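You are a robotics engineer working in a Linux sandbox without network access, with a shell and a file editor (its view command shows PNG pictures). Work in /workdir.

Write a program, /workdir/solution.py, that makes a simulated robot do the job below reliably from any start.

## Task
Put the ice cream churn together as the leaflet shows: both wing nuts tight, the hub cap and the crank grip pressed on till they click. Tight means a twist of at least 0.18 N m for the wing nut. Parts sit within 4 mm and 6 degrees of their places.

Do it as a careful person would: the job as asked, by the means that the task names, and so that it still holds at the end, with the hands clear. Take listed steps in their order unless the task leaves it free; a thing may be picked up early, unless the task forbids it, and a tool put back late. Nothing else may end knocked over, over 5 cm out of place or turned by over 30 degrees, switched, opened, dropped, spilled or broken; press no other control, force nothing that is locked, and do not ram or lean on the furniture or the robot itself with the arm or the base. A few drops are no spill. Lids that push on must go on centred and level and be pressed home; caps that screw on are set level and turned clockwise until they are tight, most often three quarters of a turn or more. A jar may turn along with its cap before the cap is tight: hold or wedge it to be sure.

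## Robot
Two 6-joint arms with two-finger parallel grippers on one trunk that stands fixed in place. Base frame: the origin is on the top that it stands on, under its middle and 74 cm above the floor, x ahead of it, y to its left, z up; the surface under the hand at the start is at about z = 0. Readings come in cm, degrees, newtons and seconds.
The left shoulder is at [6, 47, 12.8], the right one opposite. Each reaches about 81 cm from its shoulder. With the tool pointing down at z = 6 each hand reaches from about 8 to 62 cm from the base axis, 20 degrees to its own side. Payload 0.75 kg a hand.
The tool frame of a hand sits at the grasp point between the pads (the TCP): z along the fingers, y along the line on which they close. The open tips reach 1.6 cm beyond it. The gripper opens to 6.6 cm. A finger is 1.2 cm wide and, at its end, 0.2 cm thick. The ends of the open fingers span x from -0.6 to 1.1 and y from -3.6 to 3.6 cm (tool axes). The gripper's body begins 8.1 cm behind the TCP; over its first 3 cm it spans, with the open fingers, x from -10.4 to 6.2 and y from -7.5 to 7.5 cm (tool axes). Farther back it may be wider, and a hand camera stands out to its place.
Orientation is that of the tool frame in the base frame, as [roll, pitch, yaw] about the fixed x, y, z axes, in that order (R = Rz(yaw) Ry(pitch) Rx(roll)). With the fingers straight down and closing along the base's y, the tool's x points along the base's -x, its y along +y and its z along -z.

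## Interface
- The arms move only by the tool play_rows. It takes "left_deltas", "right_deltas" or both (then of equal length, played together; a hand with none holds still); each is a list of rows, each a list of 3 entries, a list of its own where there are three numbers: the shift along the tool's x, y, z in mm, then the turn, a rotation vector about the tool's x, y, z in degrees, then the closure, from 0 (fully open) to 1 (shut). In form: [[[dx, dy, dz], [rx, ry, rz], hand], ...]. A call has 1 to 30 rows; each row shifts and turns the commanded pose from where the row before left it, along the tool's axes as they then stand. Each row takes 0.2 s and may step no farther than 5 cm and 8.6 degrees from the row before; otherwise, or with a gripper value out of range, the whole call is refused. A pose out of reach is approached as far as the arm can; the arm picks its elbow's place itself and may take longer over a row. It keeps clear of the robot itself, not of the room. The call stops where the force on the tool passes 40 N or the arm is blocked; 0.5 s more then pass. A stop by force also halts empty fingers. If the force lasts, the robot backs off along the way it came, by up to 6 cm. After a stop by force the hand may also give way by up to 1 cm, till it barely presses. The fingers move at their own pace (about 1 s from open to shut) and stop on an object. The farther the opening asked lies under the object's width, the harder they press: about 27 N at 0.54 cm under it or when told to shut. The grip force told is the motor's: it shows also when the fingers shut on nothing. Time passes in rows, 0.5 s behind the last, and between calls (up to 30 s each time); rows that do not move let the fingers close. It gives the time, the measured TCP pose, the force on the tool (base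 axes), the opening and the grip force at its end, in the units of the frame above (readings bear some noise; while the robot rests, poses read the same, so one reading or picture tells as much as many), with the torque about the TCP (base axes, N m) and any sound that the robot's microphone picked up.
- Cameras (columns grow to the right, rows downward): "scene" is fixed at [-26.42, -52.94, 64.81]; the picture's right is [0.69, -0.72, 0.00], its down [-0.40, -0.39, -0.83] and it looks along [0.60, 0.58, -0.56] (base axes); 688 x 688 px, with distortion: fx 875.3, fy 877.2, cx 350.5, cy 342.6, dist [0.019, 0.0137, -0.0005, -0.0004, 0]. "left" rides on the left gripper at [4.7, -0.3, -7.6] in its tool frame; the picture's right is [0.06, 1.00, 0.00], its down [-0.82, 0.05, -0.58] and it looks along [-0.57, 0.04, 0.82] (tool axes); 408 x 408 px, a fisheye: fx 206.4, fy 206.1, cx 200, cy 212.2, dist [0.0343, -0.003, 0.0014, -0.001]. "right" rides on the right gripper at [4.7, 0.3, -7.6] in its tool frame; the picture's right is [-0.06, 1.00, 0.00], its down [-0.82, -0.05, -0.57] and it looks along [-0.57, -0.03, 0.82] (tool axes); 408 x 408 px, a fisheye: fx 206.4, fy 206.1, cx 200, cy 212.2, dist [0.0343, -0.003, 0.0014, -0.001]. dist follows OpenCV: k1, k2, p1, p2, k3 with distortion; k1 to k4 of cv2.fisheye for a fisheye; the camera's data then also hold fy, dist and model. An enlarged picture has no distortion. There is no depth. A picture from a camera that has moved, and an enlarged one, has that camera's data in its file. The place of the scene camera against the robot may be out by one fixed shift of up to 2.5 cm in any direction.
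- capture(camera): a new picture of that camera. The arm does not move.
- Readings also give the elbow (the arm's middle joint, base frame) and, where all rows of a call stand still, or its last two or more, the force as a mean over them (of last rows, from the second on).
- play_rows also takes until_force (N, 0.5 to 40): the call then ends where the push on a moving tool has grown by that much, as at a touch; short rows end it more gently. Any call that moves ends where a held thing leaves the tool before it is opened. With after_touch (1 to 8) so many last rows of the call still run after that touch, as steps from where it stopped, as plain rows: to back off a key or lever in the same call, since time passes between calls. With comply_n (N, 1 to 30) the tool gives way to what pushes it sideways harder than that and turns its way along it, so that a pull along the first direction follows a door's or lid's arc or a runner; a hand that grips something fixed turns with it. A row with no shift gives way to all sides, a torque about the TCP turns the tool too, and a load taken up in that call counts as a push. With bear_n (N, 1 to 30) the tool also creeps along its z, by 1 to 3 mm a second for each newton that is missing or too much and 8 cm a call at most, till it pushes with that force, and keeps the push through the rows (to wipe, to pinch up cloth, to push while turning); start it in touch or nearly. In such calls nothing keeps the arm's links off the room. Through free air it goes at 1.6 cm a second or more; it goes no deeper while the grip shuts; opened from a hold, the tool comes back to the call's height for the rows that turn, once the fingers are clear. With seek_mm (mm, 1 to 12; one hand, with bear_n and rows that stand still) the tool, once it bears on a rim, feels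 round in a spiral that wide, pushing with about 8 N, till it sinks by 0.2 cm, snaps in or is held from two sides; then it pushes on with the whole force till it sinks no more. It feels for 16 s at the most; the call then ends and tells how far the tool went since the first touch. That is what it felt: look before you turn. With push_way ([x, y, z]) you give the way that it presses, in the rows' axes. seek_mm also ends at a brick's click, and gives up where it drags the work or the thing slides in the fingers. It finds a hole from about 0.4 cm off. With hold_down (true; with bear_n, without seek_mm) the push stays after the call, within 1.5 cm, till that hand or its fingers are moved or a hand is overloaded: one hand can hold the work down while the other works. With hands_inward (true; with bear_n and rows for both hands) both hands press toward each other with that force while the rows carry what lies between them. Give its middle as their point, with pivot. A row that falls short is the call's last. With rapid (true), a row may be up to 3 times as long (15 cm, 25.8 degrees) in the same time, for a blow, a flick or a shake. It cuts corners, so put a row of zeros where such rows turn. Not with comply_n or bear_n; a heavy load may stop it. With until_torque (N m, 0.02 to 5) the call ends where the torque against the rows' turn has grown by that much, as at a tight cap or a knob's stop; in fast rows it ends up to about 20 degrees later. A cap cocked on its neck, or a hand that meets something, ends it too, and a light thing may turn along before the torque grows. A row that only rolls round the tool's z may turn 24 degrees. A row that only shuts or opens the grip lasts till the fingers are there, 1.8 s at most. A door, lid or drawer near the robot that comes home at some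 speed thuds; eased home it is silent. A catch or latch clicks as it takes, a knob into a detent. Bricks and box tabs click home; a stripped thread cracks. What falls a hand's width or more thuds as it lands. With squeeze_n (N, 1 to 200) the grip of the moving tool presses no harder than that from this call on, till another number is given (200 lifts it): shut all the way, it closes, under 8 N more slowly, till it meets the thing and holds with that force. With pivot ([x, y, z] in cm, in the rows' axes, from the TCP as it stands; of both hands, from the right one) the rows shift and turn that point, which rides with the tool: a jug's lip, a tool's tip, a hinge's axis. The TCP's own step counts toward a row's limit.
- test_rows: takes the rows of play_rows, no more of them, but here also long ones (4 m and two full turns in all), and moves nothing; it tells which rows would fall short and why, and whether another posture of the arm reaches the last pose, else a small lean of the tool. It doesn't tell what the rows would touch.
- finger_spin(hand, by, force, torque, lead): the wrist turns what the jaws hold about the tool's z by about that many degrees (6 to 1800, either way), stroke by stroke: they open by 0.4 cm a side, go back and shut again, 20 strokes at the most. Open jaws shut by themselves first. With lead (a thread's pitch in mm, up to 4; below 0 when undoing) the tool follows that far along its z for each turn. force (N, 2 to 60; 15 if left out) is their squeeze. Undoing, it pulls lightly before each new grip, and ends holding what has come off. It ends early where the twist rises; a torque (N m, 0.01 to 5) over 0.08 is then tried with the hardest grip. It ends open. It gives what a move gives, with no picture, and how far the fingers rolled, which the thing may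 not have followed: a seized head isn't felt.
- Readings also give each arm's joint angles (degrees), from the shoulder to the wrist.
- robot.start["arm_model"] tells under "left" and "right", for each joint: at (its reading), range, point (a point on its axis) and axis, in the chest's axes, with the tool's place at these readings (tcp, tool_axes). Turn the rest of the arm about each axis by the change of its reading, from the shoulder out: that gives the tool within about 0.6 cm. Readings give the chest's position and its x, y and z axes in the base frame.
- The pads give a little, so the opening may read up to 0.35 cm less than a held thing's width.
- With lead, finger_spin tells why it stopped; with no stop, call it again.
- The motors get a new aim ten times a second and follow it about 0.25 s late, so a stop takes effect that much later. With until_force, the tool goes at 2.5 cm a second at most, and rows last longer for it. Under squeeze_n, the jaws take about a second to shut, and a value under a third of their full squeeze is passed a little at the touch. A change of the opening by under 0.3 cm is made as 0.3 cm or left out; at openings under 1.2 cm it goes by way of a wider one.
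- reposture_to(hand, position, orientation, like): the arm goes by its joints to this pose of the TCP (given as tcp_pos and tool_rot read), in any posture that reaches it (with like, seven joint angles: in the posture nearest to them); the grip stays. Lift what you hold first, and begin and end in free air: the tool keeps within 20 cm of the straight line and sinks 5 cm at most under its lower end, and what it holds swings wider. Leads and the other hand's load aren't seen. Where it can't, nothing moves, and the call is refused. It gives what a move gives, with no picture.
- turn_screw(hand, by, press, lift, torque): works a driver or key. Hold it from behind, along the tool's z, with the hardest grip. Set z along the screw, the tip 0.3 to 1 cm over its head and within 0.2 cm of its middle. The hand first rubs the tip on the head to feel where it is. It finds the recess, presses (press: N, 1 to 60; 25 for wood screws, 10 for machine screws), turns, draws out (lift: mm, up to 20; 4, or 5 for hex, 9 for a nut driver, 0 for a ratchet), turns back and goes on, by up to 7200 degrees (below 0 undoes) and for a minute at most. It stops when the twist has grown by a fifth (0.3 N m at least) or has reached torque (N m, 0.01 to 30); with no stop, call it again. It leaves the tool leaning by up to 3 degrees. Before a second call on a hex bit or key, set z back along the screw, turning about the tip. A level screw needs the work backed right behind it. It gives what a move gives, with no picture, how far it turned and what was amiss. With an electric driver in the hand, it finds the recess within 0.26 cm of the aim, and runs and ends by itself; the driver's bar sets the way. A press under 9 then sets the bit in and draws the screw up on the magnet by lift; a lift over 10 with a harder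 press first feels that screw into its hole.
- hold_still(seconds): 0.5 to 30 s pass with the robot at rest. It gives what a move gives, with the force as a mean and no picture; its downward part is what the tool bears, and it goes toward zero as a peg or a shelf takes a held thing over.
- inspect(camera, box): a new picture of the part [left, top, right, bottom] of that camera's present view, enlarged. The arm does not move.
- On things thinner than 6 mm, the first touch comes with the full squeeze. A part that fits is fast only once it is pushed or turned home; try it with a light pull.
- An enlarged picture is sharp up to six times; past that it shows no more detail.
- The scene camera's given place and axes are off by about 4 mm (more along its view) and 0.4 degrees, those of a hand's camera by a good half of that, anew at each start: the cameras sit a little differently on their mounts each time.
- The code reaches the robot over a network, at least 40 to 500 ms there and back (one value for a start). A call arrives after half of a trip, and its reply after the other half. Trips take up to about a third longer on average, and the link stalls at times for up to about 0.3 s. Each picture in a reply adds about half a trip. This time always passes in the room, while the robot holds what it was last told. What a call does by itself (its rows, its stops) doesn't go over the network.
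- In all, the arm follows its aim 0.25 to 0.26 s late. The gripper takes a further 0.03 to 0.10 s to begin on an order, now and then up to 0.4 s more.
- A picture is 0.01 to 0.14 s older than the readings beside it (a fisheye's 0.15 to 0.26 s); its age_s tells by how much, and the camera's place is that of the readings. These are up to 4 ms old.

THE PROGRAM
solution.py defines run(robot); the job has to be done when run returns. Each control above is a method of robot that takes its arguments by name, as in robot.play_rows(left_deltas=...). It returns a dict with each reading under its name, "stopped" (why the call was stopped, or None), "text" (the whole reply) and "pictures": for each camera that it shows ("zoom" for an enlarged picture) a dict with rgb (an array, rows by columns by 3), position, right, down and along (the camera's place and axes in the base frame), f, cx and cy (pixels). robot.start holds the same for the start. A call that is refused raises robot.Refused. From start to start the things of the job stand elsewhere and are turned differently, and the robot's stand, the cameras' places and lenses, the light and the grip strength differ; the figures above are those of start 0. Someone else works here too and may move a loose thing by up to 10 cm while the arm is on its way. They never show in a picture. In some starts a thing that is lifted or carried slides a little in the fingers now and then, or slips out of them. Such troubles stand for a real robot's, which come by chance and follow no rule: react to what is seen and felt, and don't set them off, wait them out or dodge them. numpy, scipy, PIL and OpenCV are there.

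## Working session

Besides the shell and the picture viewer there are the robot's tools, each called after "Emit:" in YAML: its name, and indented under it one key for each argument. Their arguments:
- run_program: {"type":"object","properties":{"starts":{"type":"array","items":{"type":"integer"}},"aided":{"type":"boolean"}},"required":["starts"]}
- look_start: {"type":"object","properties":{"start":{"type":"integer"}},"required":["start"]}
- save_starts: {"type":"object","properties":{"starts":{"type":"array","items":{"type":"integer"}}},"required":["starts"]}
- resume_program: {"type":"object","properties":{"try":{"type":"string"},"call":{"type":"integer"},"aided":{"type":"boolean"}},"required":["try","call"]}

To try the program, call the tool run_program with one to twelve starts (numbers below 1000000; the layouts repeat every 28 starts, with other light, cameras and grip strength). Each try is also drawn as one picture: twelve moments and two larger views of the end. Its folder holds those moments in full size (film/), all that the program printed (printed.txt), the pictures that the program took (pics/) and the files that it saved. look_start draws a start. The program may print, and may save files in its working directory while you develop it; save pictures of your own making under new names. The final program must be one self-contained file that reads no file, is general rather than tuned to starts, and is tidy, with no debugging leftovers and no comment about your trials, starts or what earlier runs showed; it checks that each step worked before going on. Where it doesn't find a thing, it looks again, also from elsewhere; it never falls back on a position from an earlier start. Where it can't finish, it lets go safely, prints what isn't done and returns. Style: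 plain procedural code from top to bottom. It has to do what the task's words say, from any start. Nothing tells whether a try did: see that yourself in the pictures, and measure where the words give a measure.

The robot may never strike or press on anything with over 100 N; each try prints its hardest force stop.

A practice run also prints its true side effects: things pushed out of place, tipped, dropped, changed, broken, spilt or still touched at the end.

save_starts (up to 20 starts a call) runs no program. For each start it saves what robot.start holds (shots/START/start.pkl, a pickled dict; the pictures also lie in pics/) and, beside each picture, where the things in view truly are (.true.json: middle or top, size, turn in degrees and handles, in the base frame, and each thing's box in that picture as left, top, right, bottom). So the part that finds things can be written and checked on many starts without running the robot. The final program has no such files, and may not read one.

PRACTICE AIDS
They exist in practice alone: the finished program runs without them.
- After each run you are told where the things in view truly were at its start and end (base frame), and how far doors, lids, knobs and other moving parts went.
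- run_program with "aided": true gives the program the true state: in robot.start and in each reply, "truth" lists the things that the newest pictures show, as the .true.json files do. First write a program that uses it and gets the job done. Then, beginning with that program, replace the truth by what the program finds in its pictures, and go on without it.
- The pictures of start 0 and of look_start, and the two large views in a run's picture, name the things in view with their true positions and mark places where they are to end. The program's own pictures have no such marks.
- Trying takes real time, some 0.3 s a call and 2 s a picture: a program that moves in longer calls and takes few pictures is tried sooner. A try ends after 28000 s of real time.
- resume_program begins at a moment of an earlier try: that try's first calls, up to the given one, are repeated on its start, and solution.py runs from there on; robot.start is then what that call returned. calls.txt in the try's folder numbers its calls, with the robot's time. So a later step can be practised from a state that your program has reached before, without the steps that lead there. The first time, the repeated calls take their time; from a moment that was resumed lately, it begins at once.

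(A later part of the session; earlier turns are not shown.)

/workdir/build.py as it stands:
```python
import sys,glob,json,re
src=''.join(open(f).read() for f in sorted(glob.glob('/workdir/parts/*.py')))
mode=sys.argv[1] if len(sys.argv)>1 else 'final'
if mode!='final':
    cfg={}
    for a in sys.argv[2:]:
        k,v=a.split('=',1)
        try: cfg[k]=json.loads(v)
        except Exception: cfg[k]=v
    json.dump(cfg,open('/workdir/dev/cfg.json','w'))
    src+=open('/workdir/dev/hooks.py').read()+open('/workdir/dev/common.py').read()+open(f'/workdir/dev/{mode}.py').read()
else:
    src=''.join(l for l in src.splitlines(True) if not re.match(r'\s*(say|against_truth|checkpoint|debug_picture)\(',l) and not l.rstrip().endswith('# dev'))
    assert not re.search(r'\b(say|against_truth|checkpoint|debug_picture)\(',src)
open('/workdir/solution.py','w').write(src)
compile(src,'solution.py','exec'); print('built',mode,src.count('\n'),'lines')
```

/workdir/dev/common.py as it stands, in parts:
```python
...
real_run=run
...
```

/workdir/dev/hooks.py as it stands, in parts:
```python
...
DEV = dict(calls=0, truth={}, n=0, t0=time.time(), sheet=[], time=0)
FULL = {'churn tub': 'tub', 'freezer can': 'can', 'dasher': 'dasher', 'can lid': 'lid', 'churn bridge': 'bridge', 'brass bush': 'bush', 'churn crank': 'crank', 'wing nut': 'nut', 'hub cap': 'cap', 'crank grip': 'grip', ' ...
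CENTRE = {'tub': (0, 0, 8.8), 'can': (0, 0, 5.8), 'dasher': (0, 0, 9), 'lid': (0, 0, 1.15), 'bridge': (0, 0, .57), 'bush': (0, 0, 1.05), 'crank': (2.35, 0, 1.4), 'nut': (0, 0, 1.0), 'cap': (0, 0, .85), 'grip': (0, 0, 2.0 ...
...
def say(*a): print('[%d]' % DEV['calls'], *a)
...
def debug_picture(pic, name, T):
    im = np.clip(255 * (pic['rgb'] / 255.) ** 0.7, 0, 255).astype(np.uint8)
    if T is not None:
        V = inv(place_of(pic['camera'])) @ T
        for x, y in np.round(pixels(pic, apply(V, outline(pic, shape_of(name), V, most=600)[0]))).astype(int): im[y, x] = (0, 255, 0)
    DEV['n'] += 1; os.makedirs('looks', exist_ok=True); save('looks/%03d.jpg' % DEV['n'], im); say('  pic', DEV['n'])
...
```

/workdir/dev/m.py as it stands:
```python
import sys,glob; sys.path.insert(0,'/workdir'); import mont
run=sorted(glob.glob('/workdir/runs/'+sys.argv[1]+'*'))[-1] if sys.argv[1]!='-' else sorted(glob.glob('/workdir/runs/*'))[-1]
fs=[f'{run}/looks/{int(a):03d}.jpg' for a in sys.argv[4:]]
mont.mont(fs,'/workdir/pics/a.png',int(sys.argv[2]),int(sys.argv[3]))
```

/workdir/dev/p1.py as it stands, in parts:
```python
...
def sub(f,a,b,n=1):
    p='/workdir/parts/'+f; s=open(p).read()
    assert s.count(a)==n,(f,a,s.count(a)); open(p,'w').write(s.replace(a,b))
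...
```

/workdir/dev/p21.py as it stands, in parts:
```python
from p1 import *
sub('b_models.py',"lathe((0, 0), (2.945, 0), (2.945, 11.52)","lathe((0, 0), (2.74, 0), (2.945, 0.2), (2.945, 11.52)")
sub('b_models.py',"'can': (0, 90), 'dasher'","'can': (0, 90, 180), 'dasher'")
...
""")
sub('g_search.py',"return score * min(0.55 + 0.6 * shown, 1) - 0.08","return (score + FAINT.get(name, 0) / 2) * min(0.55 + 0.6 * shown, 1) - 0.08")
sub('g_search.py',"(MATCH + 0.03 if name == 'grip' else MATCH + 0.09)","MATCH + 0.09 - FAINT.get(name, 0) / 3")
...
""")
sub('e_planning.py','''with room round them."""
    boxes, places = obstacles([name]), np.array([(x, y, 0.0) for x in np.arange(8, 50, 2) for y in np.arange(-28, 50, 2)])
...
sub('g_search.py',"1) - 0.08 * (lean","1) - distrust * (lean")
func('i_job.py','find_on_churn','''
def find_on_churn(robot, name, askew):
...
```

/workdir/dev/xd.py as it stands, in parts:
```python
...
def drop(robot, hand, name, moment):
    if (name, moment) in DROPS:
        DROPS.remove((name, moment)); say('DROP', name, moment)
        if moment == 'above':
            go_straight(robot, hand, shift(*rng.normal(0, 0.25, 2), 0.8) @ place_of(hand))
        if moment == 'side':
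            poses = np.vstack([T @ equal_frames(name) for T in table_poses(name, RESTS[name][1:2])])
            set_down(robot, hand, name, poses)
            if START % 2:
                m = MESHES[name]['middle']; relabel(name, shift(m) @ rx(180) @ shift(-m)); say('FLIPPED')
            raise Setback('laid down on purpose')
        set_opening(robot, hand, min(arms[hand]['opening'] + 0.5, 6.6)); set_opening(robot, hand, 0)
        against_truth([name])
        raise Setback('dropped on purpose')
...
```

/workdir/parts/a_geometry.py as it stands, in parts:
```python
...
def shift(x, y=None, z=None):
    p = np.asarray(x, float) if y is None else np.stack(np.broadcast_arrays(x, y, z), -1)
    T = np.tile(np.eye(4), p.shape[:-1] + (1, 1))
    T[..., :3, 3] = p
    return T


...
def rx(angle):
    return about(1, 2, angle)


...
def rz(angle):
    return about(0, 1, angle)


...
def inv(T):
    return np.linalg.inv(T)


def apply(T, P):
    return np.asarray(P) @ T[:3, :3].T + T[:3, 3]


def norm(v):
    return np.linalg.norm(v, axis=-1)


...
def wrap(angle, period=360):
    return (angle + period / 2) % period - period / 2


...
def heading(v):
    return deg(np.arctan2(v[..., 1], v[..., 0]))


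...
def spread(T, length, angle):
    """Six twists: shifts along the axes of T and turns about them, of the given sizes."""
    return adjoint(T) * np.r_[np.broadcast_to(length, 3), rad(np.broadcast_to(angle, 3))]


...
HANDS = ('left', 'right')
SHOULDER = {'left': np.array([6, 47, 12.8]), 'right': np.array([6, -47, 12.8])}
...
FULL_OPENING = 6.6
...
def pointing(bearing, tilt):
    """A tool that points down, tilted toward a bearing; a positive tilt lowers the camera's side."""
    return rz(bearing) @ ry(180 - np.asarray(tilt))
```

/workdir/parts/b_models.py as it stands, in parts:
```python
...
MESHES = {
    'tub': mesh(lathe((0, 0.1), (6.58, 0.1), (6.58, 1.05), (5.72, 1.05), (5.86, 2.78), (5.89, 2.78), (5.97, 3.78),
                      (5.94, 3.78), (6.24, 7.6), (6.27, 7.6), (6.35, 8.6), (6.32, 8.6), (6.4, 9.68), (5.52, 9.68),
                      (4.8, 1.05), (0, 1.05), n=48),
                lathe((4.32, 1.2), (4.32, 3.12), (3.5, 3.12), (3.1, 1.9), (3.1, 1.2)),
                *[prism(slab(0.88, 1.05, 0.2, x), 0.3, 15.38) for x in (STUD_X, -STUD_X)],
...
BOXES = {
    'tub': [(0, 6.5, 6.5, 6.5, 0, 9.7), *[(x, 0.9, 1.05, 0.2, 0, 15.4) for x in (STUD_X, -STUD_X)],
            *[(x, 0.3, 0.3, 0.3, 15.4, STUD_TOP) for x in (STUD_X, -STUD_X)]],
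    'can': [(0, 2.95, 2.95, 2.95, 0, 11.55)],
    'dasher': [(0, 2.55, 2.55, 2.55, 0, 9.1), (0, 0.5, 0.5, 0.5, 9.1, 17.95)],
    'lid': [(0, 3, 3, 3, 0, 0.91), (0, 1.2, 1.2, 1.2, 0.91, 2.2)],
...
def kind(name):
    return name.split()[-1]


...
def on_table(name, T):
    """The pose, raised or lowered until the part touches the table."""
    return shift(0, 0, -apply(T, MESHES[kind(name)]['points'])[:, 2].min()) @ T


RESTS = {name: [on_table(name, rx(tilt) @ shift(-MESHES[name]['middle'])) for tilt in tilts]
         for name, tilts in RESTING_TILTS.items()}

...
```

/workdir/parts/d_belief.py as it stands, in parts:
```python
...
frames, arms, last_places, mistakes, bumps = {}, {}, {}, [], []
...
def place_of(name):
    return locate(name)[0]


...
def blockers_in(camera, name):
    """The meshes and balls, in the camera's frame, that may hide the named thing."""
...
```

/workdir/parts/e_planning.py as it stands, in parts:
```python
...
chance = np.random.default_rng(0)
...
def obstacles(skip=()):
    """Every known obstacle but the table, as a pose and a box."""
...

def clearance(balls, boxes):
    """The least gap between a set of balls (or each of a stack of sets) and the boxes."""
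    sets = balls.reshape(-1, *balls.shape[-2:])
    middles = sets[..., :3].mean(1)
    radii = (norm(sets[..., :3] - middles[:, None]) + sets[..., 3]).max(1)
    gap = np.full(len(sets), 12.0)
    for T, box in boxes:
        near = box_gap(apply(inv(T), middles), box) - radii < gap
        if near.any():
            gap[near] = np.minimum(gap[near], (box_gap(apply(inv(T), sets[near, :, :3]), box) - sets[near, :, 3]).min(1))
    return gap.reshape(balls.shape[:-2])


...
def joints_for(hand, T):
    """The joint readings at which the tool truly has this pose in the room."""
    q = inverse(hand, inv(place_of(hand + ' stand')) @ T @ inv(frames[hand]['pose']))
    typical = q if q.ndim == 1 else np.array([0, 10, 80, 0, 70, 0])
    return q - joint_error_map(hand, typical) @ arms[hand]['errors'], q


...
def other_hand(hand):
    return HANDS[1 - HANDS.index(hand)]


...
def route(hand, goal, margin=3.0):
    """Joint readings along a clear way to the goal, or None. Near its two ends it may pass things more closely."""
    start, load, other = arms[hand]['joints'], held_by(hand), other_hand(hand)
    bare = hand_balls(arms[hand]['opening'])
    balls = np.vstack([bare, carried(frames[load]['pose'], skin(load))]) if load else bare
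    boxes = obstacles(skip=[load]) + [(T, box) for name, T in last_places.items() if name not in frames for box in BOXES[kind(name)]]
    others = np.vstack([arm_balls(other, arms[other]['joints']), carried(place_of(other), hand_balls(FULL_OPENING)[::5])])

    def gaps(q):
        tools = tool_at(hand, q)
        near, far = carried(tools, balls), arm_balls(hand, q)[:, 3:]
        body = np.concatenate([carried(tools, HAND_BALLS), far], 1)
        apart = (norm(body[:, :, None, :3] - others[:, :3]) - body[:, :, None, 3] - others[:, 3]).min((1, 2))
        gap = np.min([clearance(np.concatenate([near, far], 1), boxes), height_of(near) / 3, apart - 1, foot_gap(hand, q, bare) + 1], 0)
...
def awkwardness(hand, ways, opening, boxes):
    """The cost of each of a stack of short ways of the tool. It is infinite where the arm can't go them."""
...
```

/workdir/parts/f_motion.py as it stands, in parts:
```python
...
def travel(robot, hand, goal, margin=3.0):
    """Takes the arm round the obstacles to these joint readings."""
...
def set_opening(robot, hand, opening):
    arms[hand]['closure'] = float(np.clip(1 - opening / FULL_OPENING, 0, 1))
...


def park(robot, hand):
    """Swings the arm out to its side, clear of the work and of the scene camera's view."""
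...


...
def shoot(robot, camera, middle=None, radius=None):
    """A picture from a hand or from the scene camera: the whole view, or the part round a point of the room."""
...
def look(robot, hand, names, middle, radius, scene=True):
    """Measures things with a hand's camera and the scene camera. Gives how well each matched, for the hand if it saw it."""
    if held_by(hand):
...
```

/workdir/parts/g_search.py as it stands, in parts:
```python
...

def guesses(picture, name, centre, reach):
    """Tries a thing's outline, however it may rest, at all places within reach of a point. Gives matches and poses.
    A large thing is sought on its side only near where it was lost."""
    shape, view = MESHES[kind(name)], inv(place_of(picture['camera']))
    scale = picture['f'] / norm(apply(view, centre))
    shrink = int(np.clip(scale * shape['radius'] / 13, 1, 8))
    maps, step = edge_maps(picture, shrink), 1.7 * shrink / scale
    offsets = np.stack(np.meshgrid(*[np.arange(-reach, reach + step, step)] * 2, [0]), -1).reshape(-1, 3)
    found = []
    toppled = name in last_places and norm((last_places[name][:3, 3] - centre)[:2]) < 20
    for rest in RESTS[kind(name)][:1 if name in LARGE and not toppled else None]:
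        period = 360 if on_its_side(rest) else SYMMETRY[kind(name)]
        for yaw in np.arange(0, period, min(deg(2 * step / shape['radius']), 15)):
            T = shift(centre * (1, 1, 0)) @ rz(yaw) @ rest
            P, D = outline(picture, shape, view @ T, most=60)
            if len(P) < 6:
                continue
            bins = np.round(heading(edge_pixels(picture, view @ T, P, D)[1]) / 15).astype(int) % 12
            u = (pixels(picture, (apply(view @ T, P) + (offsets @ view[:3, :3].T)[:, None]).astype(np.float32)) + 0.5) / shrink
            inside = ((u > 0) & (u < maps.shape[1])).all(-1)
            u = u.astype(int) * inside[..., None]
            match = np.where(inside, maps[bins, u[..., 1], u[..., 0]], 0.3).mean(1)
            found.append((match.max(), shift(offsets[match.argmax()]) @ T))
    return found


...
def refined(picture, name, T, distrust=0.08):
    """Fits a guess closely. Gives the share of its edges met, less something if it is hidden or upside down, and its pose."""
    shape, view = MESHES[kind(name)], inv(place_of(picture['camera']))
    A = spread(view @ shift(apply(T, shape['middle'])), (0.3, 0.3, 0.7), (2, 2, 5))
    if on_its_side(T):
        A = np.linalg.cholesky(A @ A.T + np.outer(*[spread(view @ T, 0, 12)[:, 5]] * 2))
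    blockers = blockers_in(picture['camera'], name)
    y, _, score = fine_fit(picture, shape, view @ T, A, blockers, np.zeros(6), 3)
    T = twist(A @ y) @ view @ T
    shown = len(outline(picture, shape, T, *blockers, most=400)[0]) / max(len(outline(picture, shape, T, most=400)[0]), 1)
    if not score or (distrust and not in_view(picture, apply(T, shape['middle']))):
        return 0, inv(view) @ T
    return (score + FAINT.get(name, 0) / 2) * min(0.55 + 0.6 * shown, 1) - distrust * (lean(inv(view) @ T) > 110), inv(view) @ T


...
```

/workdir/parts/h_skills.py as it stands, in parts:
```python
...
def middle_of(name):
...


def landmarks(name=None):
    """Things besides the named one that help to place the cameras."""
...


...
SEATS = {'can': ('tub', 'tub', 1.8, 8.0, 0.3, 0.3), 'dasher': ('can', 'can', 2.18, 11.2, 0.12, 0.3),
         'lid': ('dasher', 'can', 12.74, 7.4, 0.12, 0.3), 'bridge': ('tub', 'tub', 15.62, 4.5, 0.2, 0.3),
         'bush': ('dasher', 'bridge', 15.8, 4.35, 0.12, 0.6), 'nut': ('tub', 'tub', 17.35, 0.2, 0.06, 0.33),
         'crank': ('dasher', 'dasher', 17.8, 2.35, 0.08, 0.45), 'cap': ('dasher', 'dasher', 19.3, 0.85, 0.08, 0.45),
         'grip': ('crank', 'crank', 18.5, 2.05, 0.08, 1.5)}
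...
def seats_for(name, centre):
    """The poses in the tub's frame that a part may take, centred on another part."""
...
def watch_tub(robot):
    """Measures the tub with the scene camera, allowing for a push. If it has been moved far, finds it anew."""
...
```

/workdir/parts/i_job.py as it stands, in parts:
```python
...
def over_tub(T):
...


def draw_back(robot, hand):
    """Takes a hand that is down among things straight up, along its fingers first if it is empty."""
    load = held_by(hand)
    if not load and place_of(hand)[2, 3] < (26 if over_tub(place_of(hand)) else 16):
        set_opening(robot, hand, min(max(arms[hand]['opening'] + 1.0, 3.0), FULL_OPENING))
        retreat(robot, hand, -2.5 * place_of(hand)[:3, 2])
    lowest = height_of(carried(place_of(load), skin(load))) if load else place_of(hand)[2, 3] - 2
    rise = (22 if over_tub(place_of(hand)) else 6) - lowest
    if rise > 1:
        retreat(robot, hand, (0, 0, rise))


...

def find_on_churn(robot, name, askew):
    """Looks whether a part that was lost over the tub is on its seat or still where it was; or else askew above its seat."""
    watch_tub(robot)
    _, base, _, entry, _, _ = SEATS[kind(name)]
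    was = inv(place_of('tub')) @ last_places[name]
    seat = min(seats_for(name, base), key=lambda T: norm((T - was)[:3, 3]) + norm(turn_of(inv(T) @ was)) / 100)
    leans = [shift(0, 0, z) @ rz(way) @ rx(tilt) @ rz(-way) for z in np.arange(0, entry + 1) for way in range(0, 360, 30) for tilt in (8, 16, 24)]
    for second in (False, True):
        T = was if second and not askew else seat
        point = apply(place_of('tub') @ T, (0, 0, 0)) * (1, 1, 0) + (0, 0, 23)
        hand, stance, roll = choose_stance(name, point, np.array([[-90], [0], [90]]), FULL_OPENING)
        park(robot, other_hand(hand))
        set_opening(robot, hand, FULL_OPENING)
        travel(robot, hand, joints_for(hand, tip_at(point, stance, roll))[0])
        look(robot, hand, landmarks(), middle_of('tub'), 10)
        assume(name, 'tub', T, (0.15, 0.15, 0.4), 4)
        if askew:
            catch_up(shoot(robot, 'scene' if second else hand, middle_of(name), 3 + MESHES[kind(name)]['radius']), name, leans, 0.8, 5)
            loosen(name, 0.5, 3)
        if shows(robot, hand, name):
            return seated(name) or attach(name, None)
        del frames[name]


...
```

Emit:
run_program:
  starts: [84,85,86,87]
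  aided: true

```text
start 84: the program ran to its end; ended at 1658 s after 1037 calls; force stops 0; side effects: none; picture: runs/042_start84/film.png
truly, at the start (base frame, cm): churn tub middle [18.2, 3.6, 8.8], turned -101.0 degrees; freezer can middle [18.9, 22.7, 5.8], turned 106.0 degrees; dasher middle [21.3, 32.6, 9.0], turned 75.0 degrees; can lid middle [32.7, 47.0, 1.2], turned 127.0 degrees; churn bridge middle [30.9, -17.5, 0.6], turned -90.0 degrees; brass bush middle [42.4, -5.4, 1.1], turned 62.0 degrees; churn crank middle [34.3, 7.0, 1.4], turned -81.0 degrees; wing nut middle [10.4, -13.3, 0.8], turned 101.0 degrees; wing nut middle [29.9, -31.1, 0.8], turned -150.0 degrees; hub cap middle [46.0, -20.8, 0.9], turned 79.0 degrees; crank grip middle [30.8, -3.4, 1.2], turned 109.0 degrees; dasher block middle [36.8, 29.5, 1.2], turned -90.0 degrees; ice cream churn leaflet middle [56.8, 7.0, 13.3], turned -93.0 degrees; pump collar middle [32.8, -49.0, 1.7], turned -90.0 degrees
truly, at the end (base frame, cm): churn tub middle [18.2, 3.6, 8.8], turned -101.0 degrees; freezer can middle [18.1, 3.6, 7.6], turned 112.0 degrees; dasher middle [32.6, 15.6, 2.0], turned 37.0 degrees; can lid middle [32.7, 47.0, 1.2], turned 127.0 degrees; churn bridge middle [30.9, -17.5, 0.6], turned -90.0 degrees; brass bush middle [42.4, -5.4, 1.1], turned 62.0 degrees; churn crank middle [34.4, 7.3, 1.4], turned -88.0 degrees; wing nut middle [10.4, -13.3, 0.8], turned 101.0 degrees; wing nut middle [29.9, -31.1, 0.8], turned -150.0 degrees; hub cap middle [46.0, -20.8, 0.9], turned 79.0 degrees; crank grip middle [30.8, -3.4, 1.2], turned 109.0 degrees; pump stand middle [27.3, -75.0, 1.5], turned -90.0 degrees; dosing cup middle [23.3, -56.0,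 2.6], turned -90.0 degrees; square pump jar middle [34.8, -58.0, 5.3], turned -84.0 degrees; pump barrel middle [34.8, -89.0, 6.1], turned -90.0 degrees; pump collar middle [32.8, -49.0, 1.7], turned -90.0 degrees
Setback with the can: the can cannot be set down as it is held.
Setback with the dasher: dropped on purpose.
Setback with the dasher: the dasher is not as it was.
Setback with the dasher: the dasher is nowhere to be seen.
Setback with the dasher: the dasher is not as it was.
Setback with the dasher: the dasher is not as it was.
Setback with the dasher: the dasher is not as it was.
Setback with the dasher: the dasher is not as it was.
Setback with the dasher: the dasher is not as it was.
Setback with the dasher: the dasher is nowhere to be seen.
Setback with the dasher: the dasher is nowhere to be seen.
Setback with the dasher: the dasher is nowhere to be seen.
Setback with the dasher: the dasher is nowhere to be seen.
Not done: dasher, lid, bridge, bush, first nut, second nut, crank, cap, grip.

start 85: the program ran to its end; ended at 1286 s after 806 calls; force stops 0; side effects: none; picture: runs/042_start85/film.png
truly, at the start (base frame, cm): churn tub middle [30.8, 10.3, 8.8], turned -105.0 degrees; freezer can middle [19.1, 55.0, 5.8], turned 12.0 degrees; dasher middle [30.8, 26.4, 9.0], turned -61.0 degrees; can lid middle [16.5, 33.5, 1.2], turned 77.0 degrees; churn bridge middle [44.0, 11.4, 0.6], turned -86.0 degrees; brass bush middle [47.5, 7.9, 1.1], turned 93.0 degrees; churn crank middle [37.6, -8.3, 1.4], turned 114.0 degrees; wing nut middle [14.2, 13.7, 0.8], turned -101.0 degrees; wing nut middle [38.2, -24.8, 0.8], turned -106.0 degrees; hub cap middle [16.8, 8.1, 0.9], turned -15.0 degrees; crank grip middle [13.3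, 2.5, 1.2], turned 110.0 degrees; dasher block middle [41.8, 39.5, 1.2], turned -90.0 degrees; ice cream churn leaflet middle [61.3, 14.9, 13.3], turned -87.0 degrees; pump collar middle [37.8, -39.0, 1.7], turned -90.0 degrees
truly, at the end (base frame, cm): churn tub middle [30.8, 10.3, 8.8], turned -105.0 degrees; freezer can middle [31.6, 10.0, 7.9], turned -82.0 degrees; dasher middle [32.1, 9.9, 11.5], turned -107.0 degrees; can lid middle [32.4, 9.7, 14.2], turned 37.0 degrees; churn bridge middle [33.2, 9.5, 15.8], turned -105.0 degrees; brass bush middle [47.5, 7.9, 1.1], turned 93.0 degrees; churn crank middle [37.6, -8.3, 1.4], turned 114.0 degrees; wing nut middle [14.2, 13.7, 0.8], turned -101.0 degrees; wing nut middle [38.2, -24.8, 0.8], turned -106.0 degrees; hub cap middle [16.8, 8.1, 0.9], turned -15.0 degrees; crank grip middle [13.3, 2.5, 1.2], turned 110.0 degrees; pump stand middle [32.3, -65.0, 1.5], turned -90.0 degrees; pump barrel middle [39.8, -79.0, 6.1], turned -90.0 degrees; drying block middle [39.8, -86.0, 1.7], turned -90.0 degrees; square pump jar middle [39.8, -48.0, 5.3], turned -84.0 degrees
Setback with the can: the can cannot be set down as it is held.
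Setback with the dasher: dropped on purpose.
Setback with the dasher: stopped in row 3 (left hand): the held thing left the tool; the commanded pose is now the measured one.
Setback with the lid: dropped on purpose.
Setback with the bridge: dropped on purpose.
Setback with the bridge: the bridge is not as it was.
Setback with the bridge: the bridge is not as it was.
Setback with the bridge: the bridge is not as it was.
Setback with the bridge: the bridge is nowhere to be seen.
Setback with the bridge: the bridge is nowhere to be seen.
Setback with the bridge: the bridge is not as it was.
Setback with the bridge: the bridge is nowhere to be seen.
Setback with the bridge: the bridge is nowhere to be seen.
Setback with the bridge: the bridge is not as it was.
Setback with the bridge: the bridge is nowhere to be seen.
Setback with the bridge: the bridge is nowhere to be seen.
Not done: bridge, bush, first nut, second nut, crank, cap, grip.

start 86: the program ran to its end; ended at 2035 s after 1436 calls; force stops 0; side effects: none; picture: runs/042_start86/film.png
truly, at the start (base frame, cm): churn tub middle [25.1, 25.5, 8.8], turned 92.0 degrees; freezer can middle [21.5, 62.5, 5.8], turned 155.0 degrees; dasher middle [31.7, 44.4, 9.0], turned 77.0 degrees; can lid middle [12.3, 32.4, 1.2], turned 90.0 degrees; churn bridge middle [44.0, -1.3, 0.6], turned -91.0 degrees; brass bush middle [42.8, 35.5, 1.1], turned -171.0 degrees; churn crank middle [13.5, -6.0, 1.4], turned 109.0 degrees; wing nut middle [43.0, 17.2, 0.8], turned 156.0 degrees; wing nut middle [30.8, 3.6, 0.8], turned -170.0 degrees; hub cap middle [49.3, 12.9, 0.9], turned 103.0 degrees; crank grip middle [28.6, 9.3, 1.2], turned -8.0 degrees; square pump jar middle [39.8, -38.0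, 5.3], turned -84.0 degrees; pump stand middle [32.3, -55.0, 1.5], turned -90.0 degrees; dosing cup middle [28.3, -36.0, 2.6], turned -90.0 degrees; dasher block middle [41.8, 49.5, 1.2], turned -90.0 degrees; pump barrel middle [39.8, -69.0, 6.1], turned -90.0 degrees
truly, at the end (base frame, cm): churn tub middle [25.1, 25.5, 8.8], turned 92.0 degrees; freezer can middle [25.2, 25.5, 7.6], turned 59.0 degrees; dasher middle [31.0, 16.7, 2.3], turned -23.0 degrees; can lid middle [12.3, 32.4, 1.2], turned 90.0 degrees; churn bridge middle [44.0, -1.3, 0.6], turned -91.0 degrees; brass bush middle [42.8, 35.5, 1.1], turned -171.0 degrees; churn crank middle [13.5, -6.0, 1.4], turned 109.0 degrees; wing nut middle [43.0, 17.2, 0.8], turned 156.0 degrees; wing nut middle [30.8, 3.6, 0.8], turned -170.0 degrees; hub cap middle [49.3, 12.9, 0.9], turned 103.0 degrees; crank grip middle [28.1, 10.0, 1.2], turned 68.0 degrees; pump barrel middle [39.8, -69.0, 6.1], turned -90.0 degrees; pump stand middle [32.3, -55.0, 1.5], turned -90.0 degrees; pump plunger middle [39.8, -78.5, 6.0], turned -90.0 degrees; drying block middle [39.8, -76.0, 1.7], turned -90.0 degrees
Setback with the can: dropped on purpose.
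Setback with the dasher: dropped on purpose.
Setback with the dasher: the dasher is nowhere to be seen.
Setback with the dasher: the dasher is nowhere to be seen.
Setback with the dasher: the dasher is nowhere to be seen.
Setback with the dasher: the dasher is nowhere to be seen.
Setback with the dasher: the dasher is nowhere to be seen.
Setback with the dasher: the dasher is nowhere to be seen.
Setback with the dasher: the dasher is nowhere to be seen.
Setback with the dasher: the dasher is nowhere to be seen.
Setback with the dasher: the dasher is nowhere to be seen.
Setback with the dasher: the dasher is nowhere to be seen.
Setback with the dasher: the dasher is nowhere to be seen.
Not done: dasher, lid, bridge, bush, first nut, second nut, crank, cap, grip.

start 87: the program ran to its end; ended at 1575 s after 1080 calls; force stops 0; side effects: none; picture: runs/042_start87/film.png
truly, at the start (base frame, cm): churn tub middle [29.8, 0.8, 8.8], turned -81.0 degrees; freezer can middle [17.0, 34.8, 5.8], turned -71.0 degrees; dasher middle [46.3, 37.1, 9.0], turned 122.0 degrees; can lid middle [12.1, 0.9, 1.2], turned 59.0 degrees; churn bridge middle [10.2, -17.4, 0.6], turned -118.0 degrees; brass bush middle [13.2, 22.2, 1.1], turned 5.0 degrees; churn crank middle [24.3, -42.9, 1.4], turned 44.0 degrees; wing nut middle [27.9, -23.9, 0.8], turned -52.0 degrees; wing nut middle [10.5, -34.2, 0.8], turned -123.0 degrees; hub cap middle [34.2, -20.1, 0.9], turned -47.0 degrees; crank grip middle [22.6, -16.6, 1.2], turned -27.0 degrees; pump collar middle [32.8, -54.0, 1.7], turned -90.0 degrees; dasher block middle [36.8, 24.5, 1.2], turned -90.0 degrees; square pump jar middle [34.8, -63.0, 5.3], turned -84.0 degrees; dosing cup middle [23.3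, -61.0, 2.6], turned -90.0 degrees
truly, at the end (base frame, cm): churn tub middle [29.8, 0.8, 8.8], turned -80.0 degrees; freezer can middle [29.8, 0.9, 7.6], turned -78.0 degrees; dasher middle [29.8, 0.9, 11.2], turned 92.0 degrees; can lid middle [29.7, 0.8, 13.9], turned 106.0 degrees; churn bridge middle [29.8, 0.9, 16.2], turned -80.0 degrees; brass bush middle [29.8, 0.9, 16.8], turned -8.0 degrees; churn crank middle [24.3, -42.9, 1.4], turned 44.0 degrees; wing nut middle [31.2, -7.3, 17.8], turned 130.0 degrees; wing nut middle [10.5, -34.2, 0.8], turned -123.0 degrees; hub cap middle [34.2, -20.1, 0.9], turned -47.0 degrees; crank grip middle [21.7, -16.4, 1.2], turned -115.0 degrees; dosing cup middle [23.3, -61.0, 2.6], turned -90.0 degrees; pump stand middle [27.3, -80.0, 1.5], turned -90.0 degrees; square pump jar middle [34.8, -63.0, 5.3], turned -84.0 degrees; pump collar middle [32.8, -54.0, 1.7], turned -90.0 degrees; pump barrel middle [34.8, -94.0, 6.1], turned -90.0 degrees
Setback with the can: the can is not as it was.
Setback with the can: the can cannot be set down as it is held.
Setback with the can: dropped on purpose.
Setback with the dasher: dropped on purpose.
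Setback with the bridge: dropped on purpose.
Setback with the bush: dropped on purpose.
Setback with the first nut: stopped in row 6 (right hand): the held thing left the tool; the commanded pose is now the measured one.
Setback with the first nut: the first nut cannot be set down as it is held.
Setback with the first nut: the first nut is not as it was.
Setback with the first nut: dropped on purpose.
Not done: second nut, crank, cap, grip.
```

```bash
cd /workdir; awk '/DROP bridge/{c++} c>=1' runs/042_start85/log.txt | grep -v "recognise\|pic [0-9]*$" | grep -n "bridge" | head -40 | cut -c1-150;  awk '/DROP dasher/{c++} c>=1' runs/042_start84/log.txt | grep "dasher" | head -14 | cut -c1-150
```

```text
1:[347] DROP bridge above
2:[350]    truth bridge [33.2, 9.5, 15.8] yaw -105.0 tilt 18 | belief-truth [-2.39  0.29  6.78] yaw -105 tilt 0.4
3:Setback with the bridge: dropped on purpose.
10:[363]   pic 159 left camera f206 tub 0.61 block 0.79 dasher 0.25 crank 0.44 bridge 0.33
11:[363]   pic 160 left camera f875 dasher 0.14 bridge 0.40
12:[363]   pic 161 scene f5556 tub 0.53 block 0.38 dasher 0.33 bridge 0.25
14:[368]   pic 163 left camera f206 tub 0.59 block 0.78 dasher 0.30 bridge 0.39
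15:[368]   pic 164 left camera f872 dasher 0.13 bridge 0.34
16:[368]   pic 165 scene f5556 tub 0.50 block 0.40 dasher 0.47 bridge 0.21
21:[377]   pic 170 left camera f206 tub 0.74 block 0.77 bridge 0.24
22:[377]   pic 171 left camera f591 tub 0.76 bridge 0.53
23:[377]   pic 172 scene f5604 tub 0.65 block 0.37 bridge 0.30 dasher 0.45
24:[377]   seated? bridge [-0.09  1.1   5.47] lean 12.2 turn 2.3
25:[377] plan bridge left tilt 20 None
26:[382]   pic 173 left camera f206 tub 0.55 bridge 0.18 crank 0.72
27:[382]   pic 174 left camera f761 bridge 0.12 crank 0.67
28:[382]   pic 175 scene f5568 tub 0.67 block 0.67 bridge 0.33
29:[383]   pic 176 left camera f206 bridge 0.28
30:[383]   caught up bridge 0.28477213461720785
31:Setback with the bridge: the bridge is not as it was.
37:[393]   pic 182 left camera f206 tub 0.62 block 0.78 dasher 0.28 crank 0.45 bridge 0.36
38:[393]   pic 183 left camera f866 dasher 0.13 bridge 0.44
39:[393]   pic 184 scene f5556 tub 0.52 block 0.41 dasher 0.41 bridge 0.25
41:[398]   pic 186 left camera f206 tub 0.59 block 0.80 dasher 0.28 bridge 0.41
42:[398]   pic 187 left camera f866 dasher 0.12 bridge 0.29
43:[398]   pic 188 scene f5556 tub 0.52 block 0.40 dasher 0.36 bridge 0.22
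48:[407]   pic 193 left camera f206 tub 0.74 block 0.80 dasher 0.07 bridge 0.40
49:[407]   pic 194 left camera f610 tub 0.75 dasher 0.07 bridge 0.48
50:[407]   pic 195 scene f5553 tub 0.66 block 0.47 dasher 0.49 bridge 0.50
52:[412]   pic 197 left camera f206 tub 0.73 block 0.78 bridge 0.27
53:[412]   pic 198 left camera f610 tub 0.73 bridge 0.53
54:[412]   pic 199 scene f5553 tub 0.62 block 0.43 bridge 0.23
55:[412]   seated? bridge [-0.57 -0.13  5.  ] lean 37.9 turn 20.8
56:[412] plan bridge left tilt 45 None
57:[417]   pic 200 left camera f206 tub 0.57 bridge 0.25 crank 0.70
58:[417]   pic 201 left camera f741 tub 0.61 bridge 0.18 crank 0.67
59:[417]   pic 202 scene f5604 tub 0.62 block 0.45 bridge 0.20
60:[418]   pic 203 left camera f206 bridge 0.39
61:[418]   caught up bridge 0.3881328845921072
62:Setback with the bridge: the bridge is not as it was.
[194] DROP dasher above
[197]    truth dasher [18.6, 6.3, 20.7] yaw 78.0 tilt 21 | belief-truth [-0.84 -3.08  3.61] yaw -101 tilt 0.6
Setback with the dasher: dropped on purpose.
[208]   pic 100 left camera f206 tub 0.68 bridge 0.73 block 0.47 can 0.52 crank 0.72 dasher 0.39
[208]   pic 101 left camera f655 tub 0.55 bridge 0.77 can 0.47 dasher 0.23
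[208]   pic 102 scene f5328 tub 0.50 block 0.36 can 0.54 dasher 0.16
[213]   pic 104 left camera f206 tub 0.67 bridge 0.73 block 0.48 can 0.50 crank 0.71 dasher 0.42
[213]   pic 105 left camera f655 tub 0.54 bridge 0.79 can 0.48 dasher 0.20
[213]   pic 106 scene f5328 tub 0.50 block 0.36 can 0.55 dasher 0.13
[221]   pic 111 left camera f206 tub 0.61 bridge 0.74 block 0.06 can 0.40 crank 0.73 dasher 0.29
[225]   pic 114 left camera f206 tub 0.60 bridge 0.76 block 0.05 can 0.40 crank 0.73 dasher 0.26
[285]   pic 133 left camera f131 dasher 0.64
[285]   caught up dasher 0.6368599940623998
[289]   pic 135 left camera f206 tub 0.66 bridge 0.74 block 0.49 can 0.50 crank 0.69 dasher 0.58
```

```bash
cd /workdir && python dev/m.py 042_start85 4 400 159 160 161 170 171 172 173 174 && cp pics/a.png pics/b.png && python dev/m.py 042_start84 4 400 100 102 133 135 && python -c "
import cv2,numpy as np
a=cv2.imread('pics/a.png');b=cv2.imread('pics/b.png');cv2.imwrite('pics/a.png',np.vstack([b,a]))"; awk '/DROP dasher/{c++} c>=1' runs/042_start84/log.txt | grep "dasher" | sed -n 14,34p | cut -c1-150
```

```text
[289]   pic 135 left camera f206 tub 0.66 bridge 0.74 block 0.49 can 0.50 crank 0.69 dasher 0.58
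[289]   pic 136 left camera f655 tub 0.52 can 0.47 dasher 0.31
[289]   pic 137 scene f5328 tub 0.51 block 0.40 can 0.56 dasher 0.19
[289]   seated? dasher [2.01 0.4  0.12] lean 9.6 turn 0.3
[289] plan dasher left tilt 10 None
[294]   pic 138 left camera f206 tub 0.73 bridge 0.50 crank 0.77 dasher 0.37
[294]   pic 139 left camera f673 tub 0.54 bridge 0.09 dasher 0.16
[294]   pic 140 scene f5328 tub 0.57 block 0.26 dasher 0.17
[295]   pic 141 left camera f206 dasher 0.44
[295]   caught up dasher 0.43530264039854194
Setback with the dasher: the dasher is not as it was.
[307]   pic 147 left camera f206 tub 0.64 bridge 0.76 block 0.57 can 0.51 crank 0.71 dasher 0.44
[307]   pic 148 left camera f686 tub 0.58 bridge 0.80 can 0.45 dasher 0.19
[307]   pic 149 scene f5328 tub 0.51 block 0.38 can 0.54 dasher 0.15
[312]   pic 151 left camera f206 tub 0.66 bridge 0.74 block 0.60 crank 0.70 can 0.52 dasher 0.43
[312]   pic 152 left camera f691 tub 0.56 bridge 0.82 can 0.45 dasher 0.16
[312]   pic 153 scene f5328 tub 0.50 block 0.38 can 0.55 dasher 0.14
[321]   pic 158 left camera f206 tub 0.62 bridge 0.75 block 0.82 crank 0.73 can 0.55 dasher 0.48
[321]   pic 159 left camera f503 tub 0.53 can 0.51 dasher 0.28
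[321]   pic 160 scene f5328 tub 0.51 block 0.48 can 0.54 dasher 0.23
[326]   pic 162 left camera f206 tub 0.63 bridge 0.74 block 0.82 crank 0.73 can 0.54 dasher 0.49
```

View /workdir/pics/a.png

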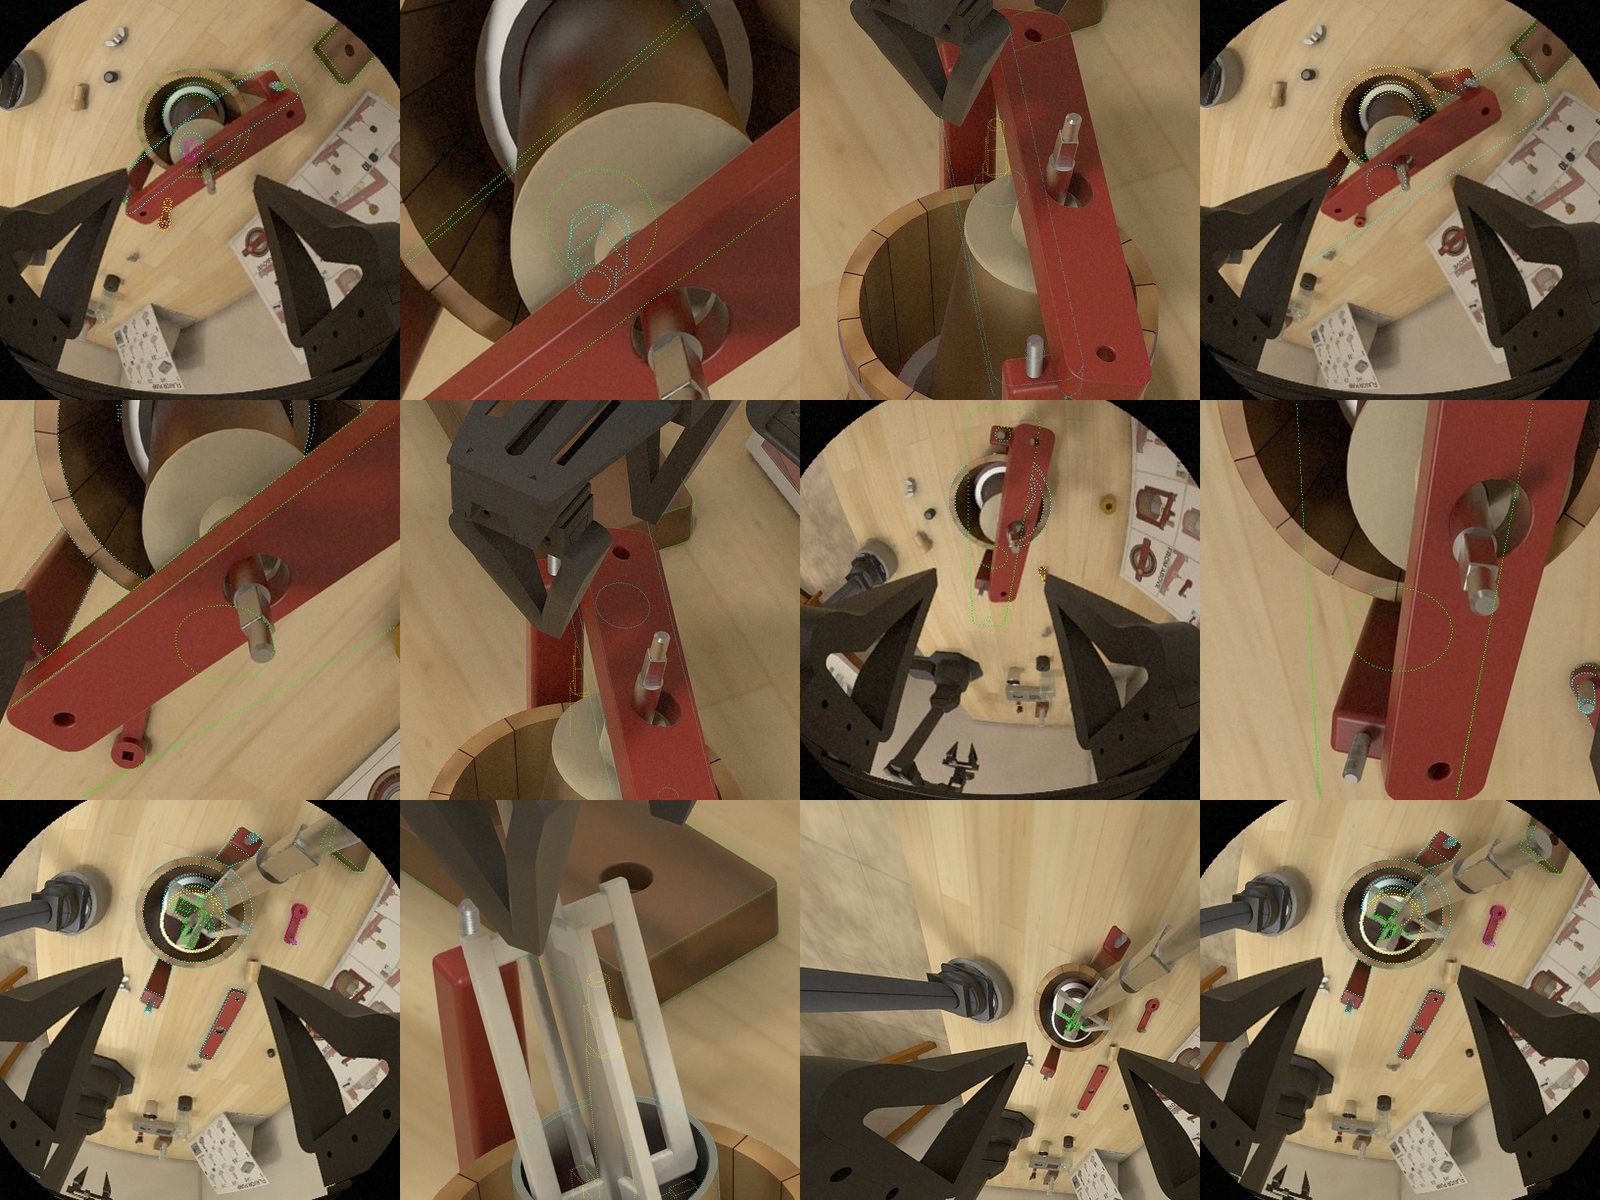

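```bash
cd /workdir && cat > dev/p22.py <<'E'
from p1 import *
sub('b_models.py',"""RESTS = {name: [on_table(name, rx(tilt) @ shift(-MESHES[name]['middle'])) for tilt in tilts]
""","""# On its side, the dasher lies on two of its paddles.
RESTS = {name: [on_table(name, rx(tilt) @ rz(tilt / 2 * (name == 'dasher')) @ shift(-MESHES[name]['middle'])) for tilt in tilts]
""")
sub('g_search.py','''def guesses(picture''','''def sight(picture, name):
    """The room as the camera saw it, and what may hide the named thing. The picture keeps them once they are asked for."""
    if ('sight', name) not in picture:
        picture['sight', name] = inv(place_of(picture['camera'])), blockers_in(picture['camera'], name)
    return picture['sight', name]


def guesses(picture''')
sub('g_search.py',"""    shape, view = MESHES[kind(name)], inv(place_of(picture['camera']))
    A = spread(""","""    shape, (view, blockers) = MESHES[kind(name)], sight(picture, name)
    A = spread(""")
sub('g_search.py',"""    blockers = blockers_in(picture['camera'], name)
    y, _, score""","""    y, _, score""")
sub('i_job.py','''def find_on_churn(''','''def churn_pictures(robot, name, point):
    """Pictures of a point on the churn from the scene camera and from two places of the hands, well back from it."""
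    def picture_by(camera):
        picture = shoot(robot, camera, point, 5 + MESHES[kind(name)]['radius'])
        return [picture] if picture and sight(picture, name) else []

    for hand in HANDS:
        park(robot, hand)
    watch_tub(robot)
    options = []
    for hand in HANDS:
        bearings, tilts = [a.ravel() for a in np.meshgrid(heading(point - SHOULDER[hand]) + np.arange(-90, 91, 15), (30, 40, 50))]
        tools = shift(point) @ pointing(bearings, tilts) @ shift(2, 0, -8 - MESHES[kind(name)]['radius'])
        costs = awkwardness(hand, np.stack([tools, tools], 1), FULL_OPENING, obstacles() + lost_things()) + chance.random(len(tools))
        options += [(cost, hand, bearing, T) for cost, bearing, T in zip(costs, bearings, tools) if np.isfinite(cost)]
    pictures = picture_by('scene')
    while options and len(pictures) < 3:
        _, hand, bearing, T = min(options, key=lambda option: option[0])
        options = [option for option in options if abs(wrap(option[2] - bearing)) > 50]
        park(robot, other_hand(hand))
        set_opening(robot, hand, FULL_OPENING)
        travel(robot, hand, joints_for(hand, T)[0])
        look(robot, hand, landmarks(), middle_of('tub'), 10, scene=False)
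        pictures += picture_by(hand)
    return hand, pictures


def find_on_churn(''')
sub('e_planning.py',"""obstacles(skip=[load]) + [(T, box) for name, T in last_places.items() if name not in frames for box in BOXES[kind(name)]]""","obstacles(skip=[load]) + lost_things()")
sub('e_planning.py','''def clearance(''','''def lost_things():
    """Obstacles where things were last seen."""
    return [(T, box) for name, T in last_places.items() if name not in frames for box in BOXES[kind(name)]]


def clearance(''')
sub('i_job.py',"        draw_back(robot, hand)\n","        draw_back(robot, hand)\n")
E
cd dev && python p22.py && cd .. && sed -e '/^def main/,$d' dev/xd.py > dev/xe.py && cat >> dev/xe.py <<'E'
_fa = find_again
def find_again(robot, name):
    if over_tub(last_places[name]):
        _, base, z, entry, _, _ = SEATS[kind(name)]
        seat = min(place_of('tub') @ seats_for(name, base), key=lambda T: norm((T - last_places[name])[:3, 3]))
        hand, pictures = churn_pictures(robot, name, apply(seat, MESHES[kind(name)]['middle']) + (0, 0, entry / 2))
        pickle.dump(dict(root=root, frames=frames, arms=arms, last=last_places, name=name, pictures=pictures, truth=DEV['truth']), open('case_%s.pkl' % name.replace(' ', '_'), 'wb'))
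        for p in pictures: debug_picture(p, name, seat)
        t = [t for t in DEV['truth'] if FULL.get(t['name']) == kind(name)]
        say('CASE', name, t, apply(seat, CENTRE[kind(name)]))
        t = min(t, key=lambda t: norm(apply(seat, CENTRE[kind(name)]) - t['centre']))
        if t['centre'][2] > 5 and norm(apply(seat, CENTRE[kind(name)]) - t['centre']) > 0.8: raise KeyboardInterrupt
    _fa(robot, name)
def main(robot):
    try: real_run(robot)
    except KeyboardInterrupt: pass
E
sed -i 's/rng.normal(0, 0.25, 2), 0.8/rng.normal(0, 0.5, 2), 0.8/' dev/xe.py; python build.py xe 'drops={"84":[["can","above"],["dasher","above"],["lid","above"],["bridge","above"]],"85":[["lid","above"],["bridge","above"],["bush","above"]],"86":[["dasher","above"],["bridge","above"]],"87":[["can","above"],["bridge","above"],["bush","above"]],"88":[["can","above"],["dasher","above"],["bridge","above"]],"89":[["dasher","above"],["lid","above"],["bridge","above"]]}'
```

```text
built xe 2347 lines
```

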